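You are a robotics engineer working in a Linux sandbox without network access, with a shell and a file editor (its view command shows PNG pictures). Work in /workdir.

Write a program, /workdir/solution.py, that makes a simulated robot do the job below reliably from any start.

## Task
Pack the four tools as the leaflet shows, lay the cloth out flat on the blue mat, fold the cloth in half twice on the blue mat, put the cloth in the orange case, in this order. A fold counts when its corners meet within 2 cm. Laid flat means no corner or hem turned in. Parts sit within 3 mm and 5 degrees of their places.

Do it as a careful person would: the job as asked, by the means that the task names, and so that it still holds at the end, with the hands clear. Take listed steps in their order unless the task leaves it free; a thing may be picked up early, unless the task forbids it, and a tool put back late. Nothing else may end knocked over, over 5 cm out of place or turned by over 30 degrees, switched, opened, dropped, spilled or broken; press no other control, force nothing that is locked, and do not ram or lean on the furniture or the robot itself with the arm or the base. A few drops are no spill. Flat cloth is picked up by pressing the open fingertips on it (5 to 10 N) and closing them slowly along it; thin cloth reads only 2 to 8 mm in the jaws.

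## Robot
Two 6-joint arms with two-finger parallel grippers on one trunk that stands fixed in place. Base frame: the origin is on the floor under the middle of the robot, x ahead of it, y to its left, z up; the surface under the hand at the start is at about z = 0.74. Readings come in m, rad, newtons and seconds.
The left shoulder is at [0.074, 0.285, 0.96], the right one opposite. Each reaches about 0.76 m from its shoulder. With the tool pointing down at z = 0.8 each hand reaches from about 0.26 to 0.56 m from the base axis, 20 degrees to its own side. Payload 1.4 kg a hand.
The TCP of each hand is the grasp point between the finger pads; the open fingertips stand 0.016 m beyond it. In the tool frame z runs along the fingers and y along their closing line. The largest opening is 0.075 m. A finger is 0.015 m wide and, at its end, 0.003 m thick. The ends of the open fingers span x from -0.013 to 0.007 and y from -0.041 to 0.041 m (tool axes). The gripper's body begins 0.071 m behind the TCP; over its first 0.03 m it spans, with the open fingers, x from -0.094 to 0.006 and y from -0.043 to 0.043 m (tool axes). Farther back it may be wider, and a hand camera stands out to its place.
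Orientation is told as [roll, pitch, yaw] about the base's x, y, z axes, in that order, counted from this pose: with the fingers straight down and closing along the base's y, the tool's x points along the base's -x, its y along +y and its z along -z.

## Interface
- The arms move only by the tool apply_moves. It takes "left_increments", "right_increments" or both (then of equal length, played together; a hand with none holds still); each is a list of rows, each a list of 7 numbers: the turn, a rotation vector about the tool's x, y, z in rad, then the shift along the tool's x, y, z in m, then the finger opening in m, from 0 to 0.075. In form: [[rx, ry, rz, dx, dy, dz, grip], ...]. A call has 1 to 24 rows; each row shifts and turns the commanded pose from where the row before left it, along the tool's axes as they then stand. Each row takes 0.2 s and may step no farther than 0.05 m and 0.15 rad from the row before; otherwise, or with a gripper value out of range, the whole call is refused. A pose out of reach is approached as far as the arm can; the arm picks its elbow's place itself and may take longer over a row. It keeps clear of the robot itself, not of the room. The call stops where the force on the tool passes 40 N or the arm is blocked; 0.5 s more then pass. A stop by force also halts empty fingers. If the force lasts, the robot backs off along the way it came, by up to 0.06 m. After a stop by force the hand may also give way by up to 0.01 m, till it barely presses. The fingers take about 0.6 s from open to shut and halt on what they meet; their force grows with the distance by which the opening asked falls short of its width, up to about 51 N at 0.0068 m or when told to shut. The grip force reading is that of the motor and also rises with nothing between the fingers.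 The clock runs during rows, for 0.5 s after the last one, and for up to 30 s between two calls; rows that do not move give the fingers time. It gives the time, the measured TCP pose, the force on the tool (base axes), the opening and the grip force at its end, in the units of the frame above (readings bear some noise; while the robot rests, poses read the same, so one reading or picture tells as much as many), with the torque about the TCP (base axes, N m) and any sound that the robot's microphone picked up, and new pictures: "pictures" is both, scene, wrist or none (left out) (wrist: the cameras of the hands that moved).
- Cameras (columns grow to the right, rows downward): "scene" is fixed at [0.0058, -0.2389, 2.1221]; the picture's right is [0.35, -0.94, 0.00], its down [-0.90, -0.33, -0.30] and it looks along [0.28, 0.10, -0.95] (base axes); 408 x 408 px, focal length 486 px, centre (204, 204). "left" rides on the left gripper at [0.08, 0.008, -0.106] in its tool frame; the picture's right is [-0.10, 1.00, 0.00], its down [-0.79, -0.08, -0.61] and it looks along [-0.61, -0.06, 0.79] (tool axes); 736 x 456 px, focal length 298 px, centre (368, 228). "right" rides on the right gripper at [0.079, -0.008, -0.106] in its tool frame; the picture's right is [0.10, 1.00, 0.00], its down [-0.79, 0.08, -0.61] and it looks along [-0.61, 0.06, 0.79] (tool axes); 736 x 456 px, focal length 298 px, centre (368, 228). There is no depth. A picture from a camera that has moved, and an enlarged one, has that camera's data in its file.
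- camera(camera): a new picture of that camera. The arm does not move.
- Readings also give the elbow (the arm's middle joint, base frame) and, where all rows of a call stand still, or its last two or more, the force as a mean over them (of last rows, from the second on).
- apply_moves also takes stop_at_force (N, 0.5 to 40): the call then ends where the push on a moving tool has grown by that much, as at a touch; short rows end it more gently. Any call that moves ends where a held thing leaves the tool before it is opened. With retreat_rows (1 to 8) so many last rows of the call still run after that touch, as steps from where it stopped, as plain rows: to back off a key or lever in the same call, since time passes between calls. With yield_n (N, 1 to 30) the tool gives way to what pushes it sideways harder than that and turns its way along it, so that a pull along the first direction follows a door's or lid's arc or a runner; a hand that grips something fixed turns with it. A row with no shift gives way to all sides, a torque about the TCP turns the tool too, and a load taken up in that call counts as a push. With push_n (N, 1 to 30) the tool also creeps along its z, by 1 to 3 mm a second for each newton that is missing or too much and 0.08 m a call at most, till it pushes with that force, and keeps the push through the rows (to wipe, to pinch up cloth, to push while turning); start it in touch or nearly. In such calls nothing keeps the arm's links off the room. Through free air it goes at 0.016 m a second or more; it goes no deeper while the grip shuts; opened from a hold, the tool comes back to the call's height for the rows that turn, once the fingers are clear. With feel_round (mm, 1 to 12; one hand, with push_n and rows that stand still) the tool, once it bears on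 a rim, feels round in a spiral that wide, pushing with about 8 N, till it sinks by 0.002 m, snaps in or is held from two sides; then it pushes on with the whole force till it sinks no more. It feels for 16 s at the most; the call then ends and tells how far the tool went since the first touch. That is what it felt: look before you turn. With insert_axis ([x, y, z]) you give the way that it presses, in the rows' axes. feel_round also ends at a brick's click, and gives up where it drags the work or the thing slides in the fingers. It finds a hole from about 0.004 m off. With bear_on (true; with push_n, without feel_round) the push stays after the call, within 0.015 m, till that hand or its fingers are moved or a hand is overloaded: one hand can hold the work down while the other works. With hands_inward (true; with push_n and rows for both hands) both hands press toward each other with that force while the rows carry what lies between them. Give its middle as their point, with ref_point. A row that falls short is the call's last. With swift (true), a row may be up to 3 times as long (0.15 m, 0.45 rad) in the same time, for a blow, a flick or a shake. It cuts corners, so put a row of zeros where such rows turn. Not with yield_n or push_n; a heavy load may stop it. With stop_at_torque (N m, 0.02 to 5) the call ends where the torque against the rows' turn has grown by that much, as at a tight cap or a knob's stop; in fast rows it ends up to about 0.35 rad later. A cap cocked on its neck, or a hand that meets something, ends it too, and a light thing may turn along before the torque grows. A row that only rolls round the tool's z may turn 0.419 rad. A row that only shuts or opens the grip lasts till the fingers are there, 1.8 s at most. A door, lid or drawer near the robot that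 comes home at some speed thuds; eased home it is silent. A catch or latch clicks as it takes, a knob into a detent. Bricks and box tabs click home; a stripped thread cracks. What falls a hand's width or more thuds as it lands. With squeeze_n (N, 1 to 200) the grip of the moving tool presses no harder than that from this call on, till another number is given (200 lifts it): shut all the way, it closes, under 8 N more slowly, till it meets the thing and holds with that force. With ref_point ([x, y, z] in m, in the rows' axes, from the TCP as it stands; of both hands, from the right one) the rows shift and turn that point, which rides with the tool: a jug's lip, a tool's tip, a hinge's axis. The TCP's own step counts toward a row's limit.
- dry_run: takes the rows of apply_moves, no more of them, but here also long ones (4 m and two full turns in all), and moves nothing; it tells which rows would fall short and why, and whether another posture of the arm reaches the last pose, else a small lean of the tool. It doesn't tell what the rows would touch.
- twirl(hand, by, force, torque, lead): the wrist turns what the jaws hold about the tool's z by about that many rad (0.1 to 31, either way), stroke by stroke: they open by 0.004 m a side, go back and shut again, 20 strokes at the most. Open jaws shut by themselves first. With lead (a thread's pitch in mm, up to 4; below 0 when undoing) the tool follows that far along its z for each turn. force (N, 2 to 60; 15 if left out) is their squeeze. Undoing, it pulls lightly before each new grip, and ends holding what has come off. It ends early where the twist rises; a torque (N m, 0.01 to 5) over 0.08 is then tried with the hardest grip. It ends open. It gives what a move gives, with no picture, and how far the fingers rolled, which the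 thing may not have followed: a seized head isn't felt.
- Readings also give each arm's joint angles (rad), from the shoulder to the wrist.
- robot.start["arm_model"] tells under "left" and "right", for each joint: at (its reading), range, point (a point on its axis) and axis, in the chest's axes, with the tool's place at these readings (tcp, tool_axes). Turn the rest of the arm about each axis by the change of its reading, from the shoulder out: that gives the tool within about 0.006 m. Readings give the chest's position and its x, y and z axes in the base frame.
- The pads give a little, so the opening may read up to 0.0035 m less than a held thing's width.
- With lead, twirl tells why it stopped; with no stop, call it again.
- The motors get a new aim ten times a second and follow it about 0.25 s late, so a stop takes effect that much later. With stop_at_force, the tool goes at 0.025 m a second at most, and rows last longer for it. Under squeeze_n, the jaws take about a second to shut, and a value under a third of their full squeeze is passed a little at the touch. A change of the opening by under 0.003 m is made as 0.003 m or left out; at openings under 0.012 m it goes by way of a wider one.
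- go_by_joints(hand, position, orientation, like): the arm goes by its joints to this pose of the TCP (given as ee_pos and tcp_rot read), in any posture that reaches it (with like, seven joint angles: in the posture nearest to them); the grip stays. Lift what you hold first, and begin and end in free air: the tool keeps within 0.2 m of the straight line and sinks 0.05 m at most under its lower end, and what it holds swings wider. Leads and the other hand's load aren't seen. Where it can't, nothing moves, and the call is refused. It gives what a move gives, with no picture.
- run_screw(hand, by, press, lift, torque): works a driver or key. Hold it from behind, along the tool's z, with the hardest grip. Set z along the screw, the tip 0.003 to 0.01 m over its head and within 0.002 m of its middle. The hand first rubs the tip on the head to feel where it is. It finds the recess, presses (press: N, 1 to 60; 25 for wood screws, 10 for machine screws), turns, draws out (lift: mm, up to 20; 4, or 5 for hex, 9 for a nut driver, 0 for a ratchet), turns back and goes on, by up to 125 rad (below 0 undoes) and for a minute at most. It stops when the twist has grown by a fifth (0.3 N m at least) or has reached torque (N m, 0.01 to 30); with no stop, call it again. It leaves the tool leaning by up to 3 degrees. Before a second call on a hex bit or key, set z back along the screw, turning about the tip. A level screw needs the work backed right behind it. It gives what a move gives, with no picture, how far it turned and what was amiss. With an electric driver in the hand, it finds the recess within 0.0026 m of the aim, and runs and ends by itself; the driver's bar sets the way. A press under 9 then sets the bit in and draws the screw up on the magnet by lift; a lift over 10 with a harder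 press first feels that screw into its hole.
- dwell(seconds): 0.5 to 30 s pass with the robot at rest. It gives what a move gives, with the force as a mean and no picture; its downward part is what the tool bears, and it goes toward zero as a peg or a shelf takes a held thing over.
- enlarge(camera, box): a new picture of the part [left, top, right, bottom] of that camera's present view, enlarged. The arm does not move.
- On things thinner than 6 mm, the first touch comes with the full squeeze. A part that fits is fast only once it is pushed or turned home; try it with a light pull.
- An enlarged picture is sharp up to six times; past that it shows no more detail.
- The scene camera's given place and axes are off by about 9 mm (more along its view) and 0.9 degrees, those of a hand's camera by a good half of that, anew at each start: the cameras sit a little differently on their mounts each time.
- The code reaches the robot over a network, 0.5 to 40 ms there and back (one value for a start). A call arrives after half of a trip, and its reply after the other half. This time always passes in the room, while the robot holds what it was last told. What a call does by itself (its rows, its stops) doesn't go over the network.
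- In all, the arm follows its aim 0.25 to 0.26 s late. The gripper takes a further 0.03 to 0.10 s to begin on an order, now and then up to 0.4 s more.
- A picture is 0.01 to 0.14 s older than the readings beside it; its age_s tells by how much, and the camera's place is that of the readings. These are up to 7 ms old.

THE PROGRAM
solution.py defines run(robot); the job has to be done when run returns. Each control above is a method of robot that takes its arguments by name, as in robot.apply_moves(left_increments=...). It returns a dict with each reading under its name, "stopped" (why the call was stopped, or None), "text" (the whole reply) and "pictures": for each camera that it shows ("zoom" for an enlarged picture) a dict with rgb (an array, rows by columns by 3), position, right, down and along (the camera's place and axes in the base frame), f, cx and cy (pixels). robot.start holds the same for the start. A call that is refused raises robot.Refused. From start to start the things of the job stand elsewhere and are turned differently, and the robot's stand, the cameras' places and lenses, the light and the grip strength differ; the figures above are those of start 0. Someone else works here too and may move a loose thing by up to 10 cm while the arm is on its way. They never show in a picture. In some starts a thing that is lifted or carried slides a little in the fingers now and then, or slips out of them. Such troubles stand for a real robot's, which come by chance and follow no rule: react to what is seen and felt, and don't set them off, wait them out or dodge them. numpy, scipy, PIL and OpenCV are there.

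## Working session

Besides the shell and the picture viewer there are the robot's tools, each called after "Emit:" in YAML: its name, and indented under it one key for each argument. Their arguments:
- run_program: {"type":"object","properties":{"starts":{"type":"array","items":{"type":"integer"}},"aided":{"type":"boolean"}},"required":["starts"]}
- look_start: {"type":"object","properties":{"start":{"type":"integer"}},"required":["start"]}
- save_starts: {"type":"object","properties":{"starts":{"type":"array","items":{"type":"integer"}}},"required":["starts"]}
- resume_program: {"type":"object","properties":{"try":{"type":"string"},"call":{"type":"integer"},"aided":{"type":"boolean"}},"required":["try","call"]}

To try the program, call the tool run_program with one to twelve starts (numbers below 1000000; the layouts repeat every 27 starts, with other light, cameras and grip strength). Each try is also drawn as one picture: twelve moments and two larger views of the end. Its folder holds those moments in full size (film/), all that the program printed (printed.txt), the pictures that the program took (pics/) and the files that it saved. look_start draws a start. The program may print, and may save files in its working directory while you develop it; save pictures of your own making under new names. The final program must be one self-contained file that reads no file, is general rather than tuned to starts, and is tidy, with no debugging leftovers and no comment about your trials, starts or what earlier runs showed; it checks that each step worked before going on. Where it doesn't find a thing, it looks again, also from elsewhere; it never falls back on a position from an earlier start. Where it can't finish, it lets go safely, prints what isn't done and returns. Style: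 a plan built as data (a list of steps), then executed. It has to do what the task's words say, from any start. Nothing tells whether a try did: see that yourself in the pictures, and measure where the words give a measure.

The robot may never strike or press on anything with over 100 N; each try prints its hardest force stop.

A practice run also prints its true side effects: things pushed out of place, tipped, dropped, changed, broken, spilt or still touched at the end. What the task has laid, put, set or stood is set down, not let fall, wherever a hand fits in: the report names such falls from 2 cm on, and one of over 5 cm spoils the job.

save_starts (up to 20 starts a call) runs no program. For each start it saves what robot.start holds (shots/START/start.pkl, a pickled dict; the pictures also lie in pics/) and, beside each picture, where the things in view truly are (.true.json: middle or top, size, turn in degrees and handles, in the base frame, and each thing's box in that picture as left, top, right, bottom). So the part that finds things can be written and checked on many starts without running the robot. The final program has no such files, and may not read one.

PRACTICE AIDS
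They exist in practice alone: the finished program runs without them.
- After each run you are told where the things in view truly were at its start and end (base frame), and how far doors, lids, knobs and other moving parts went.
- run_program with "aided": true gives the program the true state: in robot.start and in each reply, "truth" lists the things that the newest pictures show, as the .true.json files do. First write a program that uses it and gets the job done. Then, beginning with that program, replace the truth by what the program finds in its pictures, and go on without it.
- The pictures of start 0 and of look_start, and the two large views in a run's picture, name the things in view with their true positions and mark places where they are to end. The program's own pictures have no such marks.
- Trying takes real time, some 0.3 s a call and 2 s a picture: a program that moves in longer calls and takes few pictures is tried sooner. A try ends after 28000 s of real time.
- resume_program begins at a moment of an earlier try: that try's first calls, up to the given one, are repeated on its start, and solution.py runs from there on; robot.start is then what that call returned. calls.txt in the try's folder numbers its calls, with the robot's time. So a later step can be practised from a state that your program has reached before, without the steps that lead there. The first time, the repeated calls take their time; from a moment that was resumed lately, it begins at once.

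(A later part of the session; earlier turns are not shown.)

```bash
cd /workdir/dev; cat src/05_dbg.py src/20_vision.py src/40_rig.py
```

```text
import pickle as _pickle, time as _time, json as _json
def _freeze(o):
    if isinstance(o,dict): return {k:_freeze(v) for k,v in o.items()}
    if type(o) in(list,tuple): return type(o)(_freeze(v) for v in o)
    if globals().get(type(o).__name__) is type(o) and hasattr(o,'__dict__'): return {'__cls__':type(o).__name__,**_freeze(vars(o))}
    return o
def _thaw(o):
    if isinstance(o,dict):
        d={k:_thaw(v) for k,v in o.items()}
        if '__cls__' in d:
            c=globals()[d.pop('__cls__')];x=c.__new__(c);vars(x).update(d);return x
        return d
    if type(o) in(list,tuple): return type(o)(_thaw(v) for v in o)
    return o
class _Proxy:
    def __init__(s,r): s._r=r; s.start=r.start; s.Refused=r.Refused
    def __getattr__(s,n):
        f=getattr(s._r,n)
        def g(**k):
            t=_time.time(); r=f(**k); DBG.n+=1; DBG.real+=_time.time()-t
            if r.get('truth'):
                for x in r['truth']: DBG.truth[x['name']]=x
            if 'time_s' in r: DBG.t=r['time_s']
            odd=[f'{a}: {r[a]}' for a in r if 'out of reach' in a or 'sound' in a or 'heard' in a]
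            if r.get('stopped'): odd.append('STOP '+r['stopped'])
            if odd and n!='dry_run': DBG.log('!!',*odd)
            return r
        return g
class _Dbg:
    f=None;n=0;t=0;real=0;truth={};k=0;t0=_time.time()
    def start(s,rig):
        s.rig=rig; s.raw=rig.robot; s.scene=getattr(s,'scene',None) or rig.robot.start['pictures']['scene']; rig.robot=_Proxy(rig.robot); s.f=open('dbg.txt','w')
        for x in rig.robot.start.get('truth') or []: s.truth[x['name']]=x
    def log(s,*a):
        print(f'[{s.n} {s.t:.0f}s {_time.time()-s.t0:.0f}r]',*a,file=s.f,flush=True)
    def view(s,hand,v,pic):
        a=s.rig.arms.get(hand)
        d=dict(hand=hand,n=s.n,p=v.p,R=v.R,f=v.f,centre=v.centre,gain=v.gain,mat=s.rig.mat,truth=dict(s.truth))
        if a: d.update(pose=a.pose,lens=a.lens(),opening=a.opening,q=a.q,model=a.model,poses={h:(b.pose,b.opening) for h,b in s.rig.arms.items()})
        _pickle.dump(d,open(f'v{s.n:04d}.pkl','wb')); v.n=s.n
    def cloth(s,tag):
        c=s.truth.get('cloth')
        if c: s.log('cloth',tag,(np.array(c['own_corners'])*1000).round().astype(int).tolist(),c['lies_open'],c['top_z'])
    def image(s,name,im):
        cv2.imwrite(f'd{s.n:04d}_{name}.jpg',np.clip(im,0,255).astype(np.uint8)[...,::-1] if im.ndim==3 else np.clip(im,0,255).astype(np.uint8),[cv2.IMWRITE_JPEG_QUALITY,90])
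    def dump(s,name,obj): _pickle.dump(_freeze(obj),open(f'{name}{s.n:04d}.pkl','wb'))
    def checkpoint(s,**extra):
        s.rig.robot.dwell(seconds=0.5)
        st=dict(arms={h:vars(a) for h,a in s.rig.arms.items()},rig={k:v for k,v in vars(s.rig).items() if k not in('robot','arms','reply')},n=s.n,t=s.t,extra=extra,truth=s.truth,scene=dict(position=s.scene['position']))
        _pickle.dump(_freeze(st),open(f'state{s.n:04d}.pkl','wb')); s.log('checkpoint',s.n,*extra)
    def resume(s,robot,path):
        st=_thaw(_pickle.load(open(path,'rb')));rig=Rig.__new__(Rig);vars(rig).update(st['rig']);rig.robot=robot;rig.reply=robot.start;rig.arms={}
        for h,d in st['arms'].items(): rig.arms[h]=Arm.__new__(Arm);vars(rig.arms[h]).update(d)
        s.truth=st['truth'];s.n=st['n'];s.scene=st['scene'];s.start(rig)
        return rig,st['extra']
DBG=_Dbg()

def _guard(f):
    def run(robot):
        try: f(robot)
        except Exception as e:
            import traceback;DBG.log(traceback.format_exc());print('EXC',repr(e)[:100],[x.lineno for x in traceback.extract_tb(e.__traceback__)])
    return run
def where(e):
    import traceback;return [f'{x.name}:{x.lineno}' for x in traceback.extract_tb(e.__traceback__)][1:]
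# ---------------------------------------------------------------- pictures

class View:
    """A picture with the best known pose of its camera."""

    def __init__(self, picture, gain=None):
        rgb = picture["rgb"].astype(np.float32)
        self.gain = white_balance(rgb) if gain is None else gain
        self.rgb = cv2.GaussianBlur(rgb * self.gain, (0, 0), 0.7)
        self.size = np.array(rgb.shape[1::-1])
        self.f = float(picture["f"])
        self.centre = np.array([picture["cx"], picture["cy"]], float) - 0.5
        self.p = np.array(picture["position"], float)
        self.R = Rotation.from_matrix(np.array([picture[k] for k in ("right", "down", "along")]).T).as_matrix()
        self.blocked = np.zeros(rgb.shape[:2], bool)

    def pixels(self, points):
        x = (np.asarray(points) - self.p) @ self.R
        return self.f * x[..., :2] / np.maximum(x[..., 2:], 1e-3) + self.centre

    def sight(self, pixels):
        """Lines of sight in the camera's axes, with a depth of one."""
        return at((np.asarray(pixels, float) - self.centre) / self.f, 1.0)

    def on_level(self, pixels, z):
        rays = self.sight(pixels) @ self.R.T
        return self.p + rays * ((z - self.p[2]) / np.minimum(rays[..., 2], -1e-3))[..., None]

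    def sample(self, image, pixels, outside=0.0):
        where = [pixels[..., 1], pixels[..., 0]]
        if image.ndim == 3:
            return np.stack([self.sample(image[..., k], pixels, outside) for k in range(image.shape[2])], -1)
        return ndimage.map_coordinates(image.view(np.uint8) if image.dtype == bool else image, where,
                                       output=np.float32, order=1, cval=outside)

    def free(self, pixels):
        return self.sample(self.blocked, pixels, 1.0) < 0.01

    def shadow(self, solids):
        """The mask of the pixels that convex solids cover."""
        mask = np.zeros(self.size[::-1], np.uint8)
        for solid in solids:
            depth = (solid - self.p) @ self.R[:, 2] - 0.005
            front, back = np.flatnonzero(depth > 0), np.flatnonzero(depth <= 0)
            cuts = [solid[i] + (solid[j] - solid[i]) * depth[i] / (depth[i] - depth[j]) for i in front for j in back]
            if len(front):
                corners = np.clip(self.pixels(np.vstack([solid[front]] + cuts)), -3e4, 3e4)
                cv2.fillConvexPoly(mask, cv2.convexHull(np.round(corners).astype(np.int32)), 1)
        return mask > 0

    def shift(self, twist):
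        self.p = self.p + twist[:3]
        self.R = exp_rot(twist[3:]) @ self.R


def white_balance(rgb):
    """Channel gains that make the table and the walls a neutral grey."""
    px = rgb[::4, ::4].reshape(-1, 3)
    px = px[(px.min(1) > 60) & (px.max(1) < 245)]
    gain = np.ones(3, np.float32)
    for spread in (0.3, 0.15):
        scaled = px * gain
        grey = px[np.ptp(scaled, axis=1) < spread * scaled.max(1)]
        if len(grey) > 50:
            gain = 1 / np.median(grey / grey.mean(1, keepdims=True), 0)
    return gain.astype(np.float32)


def contrast(a, b):
    return (a - b) / (a + b + 10)


def is_mat(rgb):
    r, g, b = np.moveaxis(rgb, -1, 0)
    return (contrast(b, r) > 0.22) & (contrast(g, r) > 0.09) & (b > 40)


def is_table(rgb):
    return (rgb.min(-1) > 62) & (np.ptp(rgb, axis=-1) < 0.22 * rgb.max(-1))


def is_cloth(rgb):
    r, g, b = np.moveaxis(rgb, -1, 0)
    return (contrast(g, b) > 0.2) & (g > 0.72 * r) & (g < 1.15 * r)


def is_yellowish(rgb):
    r, g, b = np.moveaxis(rgb, -1, 0)
    return (g > 1.5 * b) & (g > 0.6 * r)


def is_orange(rgb):
    r, g, b = np.moveaxis(rgb, -1, 0)
    return (contrast(r, b) > 0.25) & (g < 0.7 * r) & (g - b > 0.14 * (r - b))


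def grown(mask, pixels):
    """A mask grown by so many pixels, or shrunk if they are below zero."""
    size = 2 * int(round(abs(pixels))) + 1
    disc = cv2.getStructuringElement(cv2.MORPH_ELLIPSE, (size, size))
    return (cv2.dilate if pixels > 0 else cv2.erode)(mask.astype(np.uint8), disc) > 0


def patches(mask, least):
    """The connected patches of a mask with at least so many pixels, largest first."""
    count, labels, stats, _ = cv2.connectedComponentsWithStats(mask.astype(np.uint8))
    order = sorted(range(1, count), key=lambda i: -stats[i, 4])
    return [labels == i for i in order if stats[i, 4] >= least]


def outline(mask, step=1):
    """Outer boundary pixels of a mask and their outward normals."""
    contours, _ = cv2.findContours(mask.astype(np.uint8), cv2.RETR_EXTERNAL, cv2.CHAIN_APPROX_NONE)
    if not contours:
        return np.zeros((0, 2)), np.zeros((0, 2))
    points = np.vstack([c[::step, 0] for c in contours])
    soft = cv2.GaussianBlur(mask.astype(np.float32), (0, 0), 2.5)
    slope = np.dstack([cv2.Sobel(soft, cv2.CV_32F, 1, 0), cv2.Sobel(soft, cv2.CV_32F, 0, 1)])
    return points.astype(float), -unit(slope[points[:, 1], points[:, 0]])


def steepest(profiles, offsets):
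    """Where along each profile its values fall fastest, and by how much they fall there."""
    fall = profiles[:, :-1] - profiles[:, 1:]
    middles = (offsets[:-1] + offsets[1:]) / 2
    near = np.abs(middles - middles[fall.argmax(1)][:, None]) <= 4 * (offsets[1] - offsets[0])
    weights = np.maximum(fall - 0.3 * fall.max(1, keepdims=True), 0) * near
    return weights @ middles / (weights.sum(1) + 1e-9), (fall * near).sum(1)


def mat_border(view):
    """Pixels where the mat meets the bare table, and their outward normals."""
    mask = sum(patches(is_mat(view.rgb) & ~view.blocked, 600), np.zeros(view.blocked.shape, int))
    points, normals = outline(mask, 3)
    offsets = np.arange(-5, 5.1, 0.5)
    line = points[:, None] + offsets[:, None] * normals[:, None]
    colours = view.sample(view.rgb, line)
    good = is_table(colours[:, -3:].mean(1)) & view.free(line).all(1)
    shift, _ = steepest(colours[..., 2] - colours[..., 0], offsets)
    return (points + shift[:, None] * normals)[good], normals[good]


def border_on_table(view, border):
    points, normals = border
    spots = view.on_level(points, MAT_Z)[:, :2]
    ahead = view.on_level(points + left_of(normals), MAT_Z)[:, :2]
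    return spots, left_of(unit(ahead - spots))


def find_mat(views):
    """The mat's rough pose (x, y, yaw), or None if too little of its border is in view."""
    spots, normals = map(np.vstack, zip(*[border_on_table(v, mat_border(v)) for v in views]))
    near = norm(spots) < 1.0
    spots, normals = spots[near], normals[near]
    if len(spots) < 40:
        return None
    yaw = np.angle(np.exp(4j * np.arctan2(normals[:, 1], normals[:, 0])).sum()) / 4
    middle = []
    for axis, half in zip((along(yaw), left_of(along(yaw))), MAT_HALF):
        facing = normals @ axis
        votes = (spots @ axis - np.sign(facing) * half)[np.abs(facing) > 0.97]
        if len(votes) < 15:
            return None
        support = (np.abs(votes - votes[:, None]) < 0.02).sum(1)
        middle.append(np.median(votes[np.abs(votes - votes[support.argmax()]) < 0.05]))
    return np.r_[place((0, 0, yaw), middle), yaw]


def line_misfit(view, sights, starts, ends):
    """Distances (px) of lines of sight from projected edges, and their slopes by the camera's twist."""
    plane = np.cross(starts - view.p, ends - view.p)
    scale = view.f / norm((plane @ view.R)[:, :2])
    rays = sights @ view.R.T
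    slopes = np.hstack([np.cross(rays, ends - starts), np.cross(rays, plane)])
    return (plane * rays).sum(1) * scale, slopes * scale[:, None]


def register(view, mat, spread):
    """Move a view's camera till the mat's border fits; spread is the covariance of its pose before.

    Returns the information matrix and the gradient that the border gives, or None.
    """
    border = mat_border(view)
    if len(border[0]) < 25:
        return None
    corners = at(place(mat, rectangle(MAT_HALF)), MAT_Z)
    outward = -left_of(unit(np.roll(corners, -1, 0) - corners)[:, :2])
    sights = view.sight(border[0])
    prior, moved, before = np.linalg.inv(spread), np.zeros(6), (view.p, view.R)
    first = 3 * view.f * np.sqrt(np.trace(spread[3:, 3:]))
    for scale in np.r_[np.geomspace(max(first / 2, 2), 1, 8), 1, 1]:
        spots, normals = border_on_table(view, border)
        side = (normals @ outward.T).argmax(1)
        misfit, slopes = line_misfit(view, sights, corners[side], corners[(side + 1) % 4])
        weights = ((normals * outward[side]).sum(1) > 0.9) / (1 + (misfit / scale) ** 2) ** 2 / (1.5 * scale) ** 2
        information, gradient = slopes.T @ (slopes * weights[:, None]), slopes.T @ (weights * misfit)
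        step = -np.linalg.solve(information + prior, gradient + prior @ moved)
        view.shift(step)
        moved += step
    if (np.abs(misfit) < 1).sum() < max(25, 0.4 * len(misfit)) or moved @ prior @ moved > 60:
        view.p, view.R = before
        return None
    return information, gradient + information @ step


# ------------------------------------------------------------------ motion

class Rig:
    """Moves and looks in true coordinates."""

    def __init__(self, robot):
        self.robot = robot
        self.arms = {hand: Arm(hand, robot.start) for hand in SIDE}
        self.mat = None
        self.blocks = {"platform": Block((0, 0, 0), (0.155, 0.47), 0.865, 0.79),
                       "trunk": Block((0, 0, 0), (0.11, 0.17), 1.05, 0.79)}
        self.reply = robot.start
        DBG.start(self)  #dbg

    def send(self, rows, **options):
        """Play rows for one or both hands; tell whether all of them ran."""
        count = len(next(iter(rows.values())))
        for first in range(0, count, 24):
            chunk = {hand + "_increments": rows[hand][first:first + 24] for hand in rows}
            self.reply = self.robot.apply_moves(pictures="none", **chunk, **options)
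            for arm in self.arms.values():
                arm.read(self.reply)
            if self.reply["stopped"] or any("out of reach" in key for key in self.reply):
                return False
        return True

    def follow(self, tracks, rest=0, **options):
        """Follow lists of (reading position, reading axes, opening), one list a hand."""
        rows = {}
        for hand, track in tracks.items():
            arm = self.arms[hand]
            rows[hand] = []
            for p, R, grip in track + track[-1:] * rest:
                last_p, last_R = arm.command
                rows[hand].append([*map(float, log_rot(last_R.T @ R)), *map(float, last_R.T @ (p - last_p)),
                                   float(np.clip(grip, 0, OPEN))])
                arm.command, arm.grip = (p, R), grip
        complete = self.send(rows, **options)
        if not complete:
            for hand in tracks:
                self.arms[hand].command = self.arms[hand].reading
        return complete

    def curve(self, hand, p, R, by_joints):
        """The way from the present command to a true pose, as a function on [0, 1]."""
        arm = self.arms[hand]
        start_p, start_R = arm.command
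        if p is None:
            return lambda u: (start_p, start_R)
        q = arm.joints_for(np.asarray(p, float), R)
        if joint_room(q) < 0:
            raise Trouble("a pose is out of the %s arm's reach" % hand)
        end_p, end_R = forward(hand, q)[:2]
        turn = log_rot(start_R.T @ end_R)

        def straight(u):
            return start_p + u * (end_p - start_p), start_R @ exp_rot(u * turn)

        if not by_joints and all(joint_room(inverse(hand, *straight(u))) > 0 for u in np.linspace(0.1, 0.9, 9)):
            return straight
        start_q = inverse(hand, start_p, start_R)
        start_q = arm.q if start_q is None else start_q
        return lambda u: forward(hand, start_q + u * (q - start_q))[:2]

    def move(self, goals, step=0.04, turn=0.14, rows=1, by_joints=False, **options):
        """Take hands to true poses; goals maps a hand to (position, axes, opening), None keeping a value."""
        curves = {hand: self.curve(hand, p, R, by_joints) for hand, (p, R, _) in goals.items()}
        for curve in curves.values():
            poses = [curve(u) for u in np.linspace(0, 1, 11)]
            for (p, R), (next_p, next_R) in zip(poses, poses[1:]):
                rows = max(rows, 10 * norm(next_p - p) / step, 10 * norm(log_rot(R.T @ next_R)) / turn)
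        shares = np.linspace(0, 1, int(np.ceil(rows)) + 1)[1:]
        tracks = {}
        for hand, (_, _, grip) in goals.items():
            before = self.arms[hand].grip
            grip = before if grip is None else grip
            tracks[hand] = [(*curves[hand](u), before + u * (grip - before)) for u in shares]
        return self.follow(tracks, **options)

    def go(self, hand, p=None, R=None, grip=None, **options):
        return self.move({hand: (p, R, grip)}, **options)

    def trace(self, stops, step=0.035, **options):
        """Take hands through a list of stops, each like the goals of move, without halting between them."""
        tracks = {hand: [] for hand in stops[0]}
        last = {hand: (*self.arms[hand].command, self.arms[hand].grip) for hand in tracks}
        for stop in stops:
            ways, rows = {}, 1
            for hand, (p, R, grip) in stop.items():
                before = last[hand]
                last[hand] = (*forward(hand, self.arms[hand].joints_for(p, R))[:2], before[2] if grip is None else grip)
                shift, turn = last[hand][0] - before[0], log_rot(before[1].T @ last[hand][1])
                ways[hand] = before, shift, turn, last[hand][2] - before[2]
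                rows = max(rows, int(np.ceil(max(norm(shift) / step, norm(turn) / 0.14))))
            for hand, ((p, R, grip), shift, turn, widening) in ways.items():
                tracks[hand] += [(p + u * shift, R @ exp_rot(u * turn), grip + u * widening)
                                 for u in np.linspace(0, 1, rows + 1)[1:]]
        return self.follow(tracks, **options)

    def settle(self, hand, p, R, within=0.0008, tries=4):
        """Correct the command till the hand truly rests at a pose."""
        arm = self.arms[hand]
        for _ in range(tries):
            now_p, now_R = arm.pose
            turn = log_rot(R @ now_R.T)
            DBG.log("settle", hand, np.round((p - now_p) * 1000, 1), np.round(np.degrees(turn), 1))  #dbg
            if norm(p - now_p) < within and norm(turn) < 0.015:
                break
            command_p, command_R = arm.command
            share = min(0.9, 0.03 / (norm(p - now_p) + 1e-9), 0.1 / (norm(turn) + 1e-9))
            self.follow({hand: [(command_p + share * (p - now_p), exp_rot(share * turn) @ command_R, arm.grip)]})

    def look(self, hand, window=None, learn=True):
        """A picture from a hand's camera, placed by the arm's model and, where it shows, by the mat."""
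        arm = self.arms[hand]
        if window is None:
            picture = self.robot.camera(camera=hand)["pictures"][hand]
        else:
            picture = self.robot.enlarge(camera=hand, box=[int(round(b)) for b in window])["pictures"]["zoom"]
        view = View(picture, arm.gain)
        view.p, view.R, slopes = arm.camera(arm.q, arm.travel)
        other = self.arms[OTHER[hand]]
        links = [centre + box(*[(-radius, radius)] * 3) * 0.8 for centre, radius in zip(*other.balls())]
        solids = arm.solids(False) + other.solids(True) + links[len(HAND_BALLS):] + [PLATFORM]
        view.blocked = grown(view.shadow(solids), view.f / 45)
        if learn and window is None and self.mat is not None:
            before = view.p, view.R  #dbg
            evidence = register(view, self.mat, slopes @ arm.spread @ slopes.T + 2 * VIEW_SPREAD)
            DBG.log("register", hand, evidence is not None, np.round((view.p - before[0]) * 1000, 1), np.round(np.degrees(log_rot(view.R @ before[1].T)), 2))  #dbg
            if evidence:
                arm.learn(view, evidence)
        DBG.view(hand, view, picture)  #dbg
        return view

    def room(self, hand, q, opening, skip=(), other_q=None):
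        """The least gap between an arm in a posture and the things around it, the table apart."""
        p, R, joints, _ = self.arms[hand].true_pose(q)
        centres, radii = link_balls(p, R, joints)
        own_hand, links = slice(len(HAND_BALLS)), slice(len(HAND_BALLS) + 3, None)
        points = np.vstack([hand_points(int(round(opening * 1000))) @ R.T + p, centres[links]])
        margins = np.r_[np.zeros(len(points) - len(radii[links])), radii[links]]
        gaps = [(block.distance(points) - margins).min() for name, block in self.blocks.items() if name not in skip]
        own = np.vstack([np.linspace(joints[0] - 0.09 * UP, joints[0], 3), np.linspace(joints[1], joints[2], 6)])
        gaps.append((norm(centres[own_hand, None] - own) - radii[own_hand, None]).min() - 0.04)
        if OTHER[hand] not in skip:
            others, other_radii = self.arms[OTHER[hand]].balls(other_q)
            gaps.append((norm(centres[:, None] - others) - radii[:, None] - other_radii).min())
            other_q = self.arms[OTHER[hand]].q if other_q is None else other_q
            gaps.append(norm(forearm(hand, q)[:, None] - forearm(OTHER[hand], other_q)).min() - FOREARMS_APART)
        return min(gaps)

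    def fits(self, hand, p, R, opening=None, gap=0.01, slack=0.06, **options):
        """The joint readings for a true pose if it is well within reach and clear of things, else None."""
        arm = self.arms[hand]
        q = arm.joints_for(np.asarray(p, float), R)
        if joint_room(q) < slack or self.room(hand, q, arm.grip if opening is None else opening, **options) < gap:
            return None
        return q

    def poses_apart(self, stop):
        """Poses for {hand: (fingertips, axes)}; two hands lean away from each other as far as they need to."""
        line = unit(at(stop["left"][0] - stop["right"][0], 0.0)) if len(stop) == 2 else np.zeros(3)
        found = []
        for lean in np.arange(0, 0.6, 0.07)[:None if len(stop) == 2 else 1]:
            poses = {hand: self.arms[hand].leaned(np.asarray(tip), exp_rot(SIDE[hand] * lean * np.cross(UP, line)) @ R)
                     for hand, (tip, R) in stop.items()}
            postures = {hand: self.arms[hand].joints_for(*pose) for hand, pose in poses.items()}
            gap = min(self.room(hand, q, 0.0, other_q=postures.get(OTHER[hand])) for hand, q in postures.items())
            found.append((min(gap, 0.018) - 0.01 * lean, gap, poses))
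            if gap > 0.018:
                break
        return max(found, key=lambda choice: choice[0])[1:]

    def viewpoint(self, hand, points, distances, upright=1.0, away_from=(), lowest=0.84, count=4000):
        """A tool pose from which the hand's camera sees points well, from other directions than the given eyes."""
        arm = self.arms[hand]
        points = np.asarray(points, float)
        middle = points.mean(0)
        lens_p, lens_R = arm.lens()
        draw = np.random.default_rng(len(away_from)).uniform
        heading = bearing(middle - shoulder(hand)) + draw(-1.0, 1.0, count)
        angles = np.c_[heading, -draw(-0.5, 1.2, count), draw(-1.3, 1.3, count) * draw(0, 1, count)]
        axes = Rotation.from_euler("ZYZ", angles).as_matrix() @ DOWN
        camera = View({"rgb": np.zeros((456, 736, 3)), "f": 297.6, "cx": 368, "cy": 228, "position": lens_p,
                       **dict(zip(("right", "down", "along"), lens_R.T))}, 1.0)
        camera.blocked = grown(camera.shadow(finger_solids(arm.grip) + HAND_BODY), 12)
        spot = lens_p + unit(camera.sight(draw((200, 30), (536, 260), (count, 2))) @ lens_R.T) * draw(
            *distances, (count, 1))
        tcp = middle - np.einsum("nij,nj->ni", axes, spot)
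        eyes = tcp + axes @ lens_p
        pixels = camera.pixels(np.einsum("nji,nmj->nmi", axes, points - tcp[:, None]))
        seen = camera.free(pixels) & ((pixels > 12) & (pixels < camera.size - 12)).all(-1)
        rays = unit(points - eyes[:, None])
        ledge = (PLATFORM[-1, 2] - eyes[:, None, 2]) / np.minimum(rays[..., 2], -1e-3)
        seen &= (eyes[:, None, 0] + ledge * rays[..., 0] > PLATFORM[-1, 0] + 0.01) | (points[:, 2] > PLATFORM[-1, 2])
        for centre, radius in zip(*self.arms[OTHER[hand]].balls()):
            depth = np.einsum("nmi,ni->nm", rays, centre - eyes)
            seen &= (norm(centre - eyes)[:, None] ** 2 - depth ** 2 > radius ** 2) | (depth < 0)
        score = (4 * seen.mean(1) + 2 * upright * -rays[..., 2].mean(1) - 0.5 * norm(eyes - middle) / distances[1]
                 - 0.3 * norm(tcp - arm.pose[0]) - 0.1 * np.abs(angles[:, 2]))
        for eye in away_from:
            score += 2 * np.minimum(norm(unit(eyes - middle) - unit(eye - middle)), 0.5)
        for i in np.argsort(-score):
            if tcp[i, 2] > lowest and self.fits(hand, tcp[i], axes[i], gap=0.03) is not None:
                DBG.log("viewpoint", hand, np.round(tcp[i], 2), np.round(angles[i], 2), seen[i].mean())  #dbg
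                return tcp[i], axes[i]
        raise Trouble("no place to look from")

    def travel(self, hand, p, R, grip=None, gap=0.015, **options):
        """Take a hand through free air to a true pose, by a way that keeps clear of things."""
        arm = self.arms[hand]
        start, goal = inverse(hand, *arm.command), arm.joints_for(np.asarray(p, float), R)
        if joint_room(goal) < 0:
            raise Trouble("a pose is out of the %s arm's reach" % hand)
        start = arm.q if start is None else start
        opening = max(arm.grip, grip or 0)

        def free(q):
            return min(self.room(hand, q, opening), arm.true_pose(q)[0][2] - TABLE_Z - 0.02)

        def way(stops):
            postures = np.vstack([np.linspace(a, b, 2 + int(np.abs(b - a).max() / 0.07))[1:]
                                  for a, b in zip(stops, stops[1:])])
            return postures, min(map(free, postures))

        def raised(q, by):
            tcp, axes = arm.true_pose(q)[:2]
            for back in np.linspace(0, 0.8, 9):
                side = at(left_of(unit((tcp - shoulder(hand))[:2])), 0.0)
                high = arm.joints_for(tcp + by * UP, exp_rot(-back * side) @ axes)
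                if joint_room(high) > 0:
                    return high
            return q + [0, -4 * by, 0, 0, 0, 0] if q[1] - 4 * by > JOINT_LOW[1] else q

        need = min(gap, free(start) - 0.003, free(goal) - 0.003)
        best = way([start, goal])
        for by in (0.04, 0.08, 0.13, 0.2):
            up, over = raised(start, by), raised(goal, by)
            for stops in ([start, up, goal], [start, over, goal], [start, up, over, goal]):
                if best[1] < need:
                    best = max(best, way(stops), key=lambda found: found[1])
        DBG.log("travel", hand, len(best[0]), round(best[1], 3), round(need, 3))  #dbg
        if best[1] < min(need, 0):
            raise Trouble("no clear way for the %s arm" % hand)
        fine = np.vstack([np.linspace(a, b, 5)[1:] for a, b in zip(np.vstack([start, best[0]]), best[0])])
        poses = [forward(hand, q)[:2] for q in fine]
        track, last = [], arm.command
        for pose, following in zip(poses, poses[1:] + [None]):
            if not following or norm(following[0] - last[0]) > 0.045 or norm(log_rot(last[1].T @ following[1])) > 0.145:
                track.append((*pose, arm.grip if grip is None else grip))
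                last = pose
        return self.follow({hand: track}, **options)

    def gather(self, goals, **options):
        """Take hands through free air to true poses, together if their direct ways are clear."""
        starts = {hand: inverse(hand, *self.arms[hand].command) for hand in goals}
        ends = {hand: self.arms[hand].joints_for(p, R) for hand, (p, R, _) in goals.items()}
        if len(goals) == 2 and all(q is not None for q in [*starts.values(), *ends.values()]):
            gaps = []
            for u in np.linspace(0, 1, 13):
                q = {hand: starts[hand] + u * (ends[hand] - starts[hand]) for hand in goals}
                gaps.append(min(min(self.room(hand, q[hand], OPEN / 2, other_q=q[OTHER[hand]]),
                                    self.arms[hand].true_pose(q[hand])[0][2] - TABLE_Z - 0.03) for hand in goals))
            if min(gaps) > min(0.015, gaps[0] - 0.003, gaps[-1] - 0.003):
                if self.move(goals, by_joints=True, **options):
                    return
                self.park("left")
        order = sorted(goals, key=lambda hand: -self.room(hand, ends[hand], OPEN / 2))
        if len(goals) == 2 and self.room(order[0], ends[order[0]], OPEN / 2) < 0.005:
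            self.park(order[1])
        for hand in order:
            self.travel(hand, *goals[hand], **options)

    def park(self, hand):
        self.travel(hand, np.array([0.3, 0.42 * SIDE[hand], 1.0]), aim(0.3 * SIDE[hand], 0.3))

    def survey(self, hand, points, distances, **options):
        self.travel(hand, *self.viewpoint(hand, points, distances, **options), rest=1)
        return self.look(hand)
```

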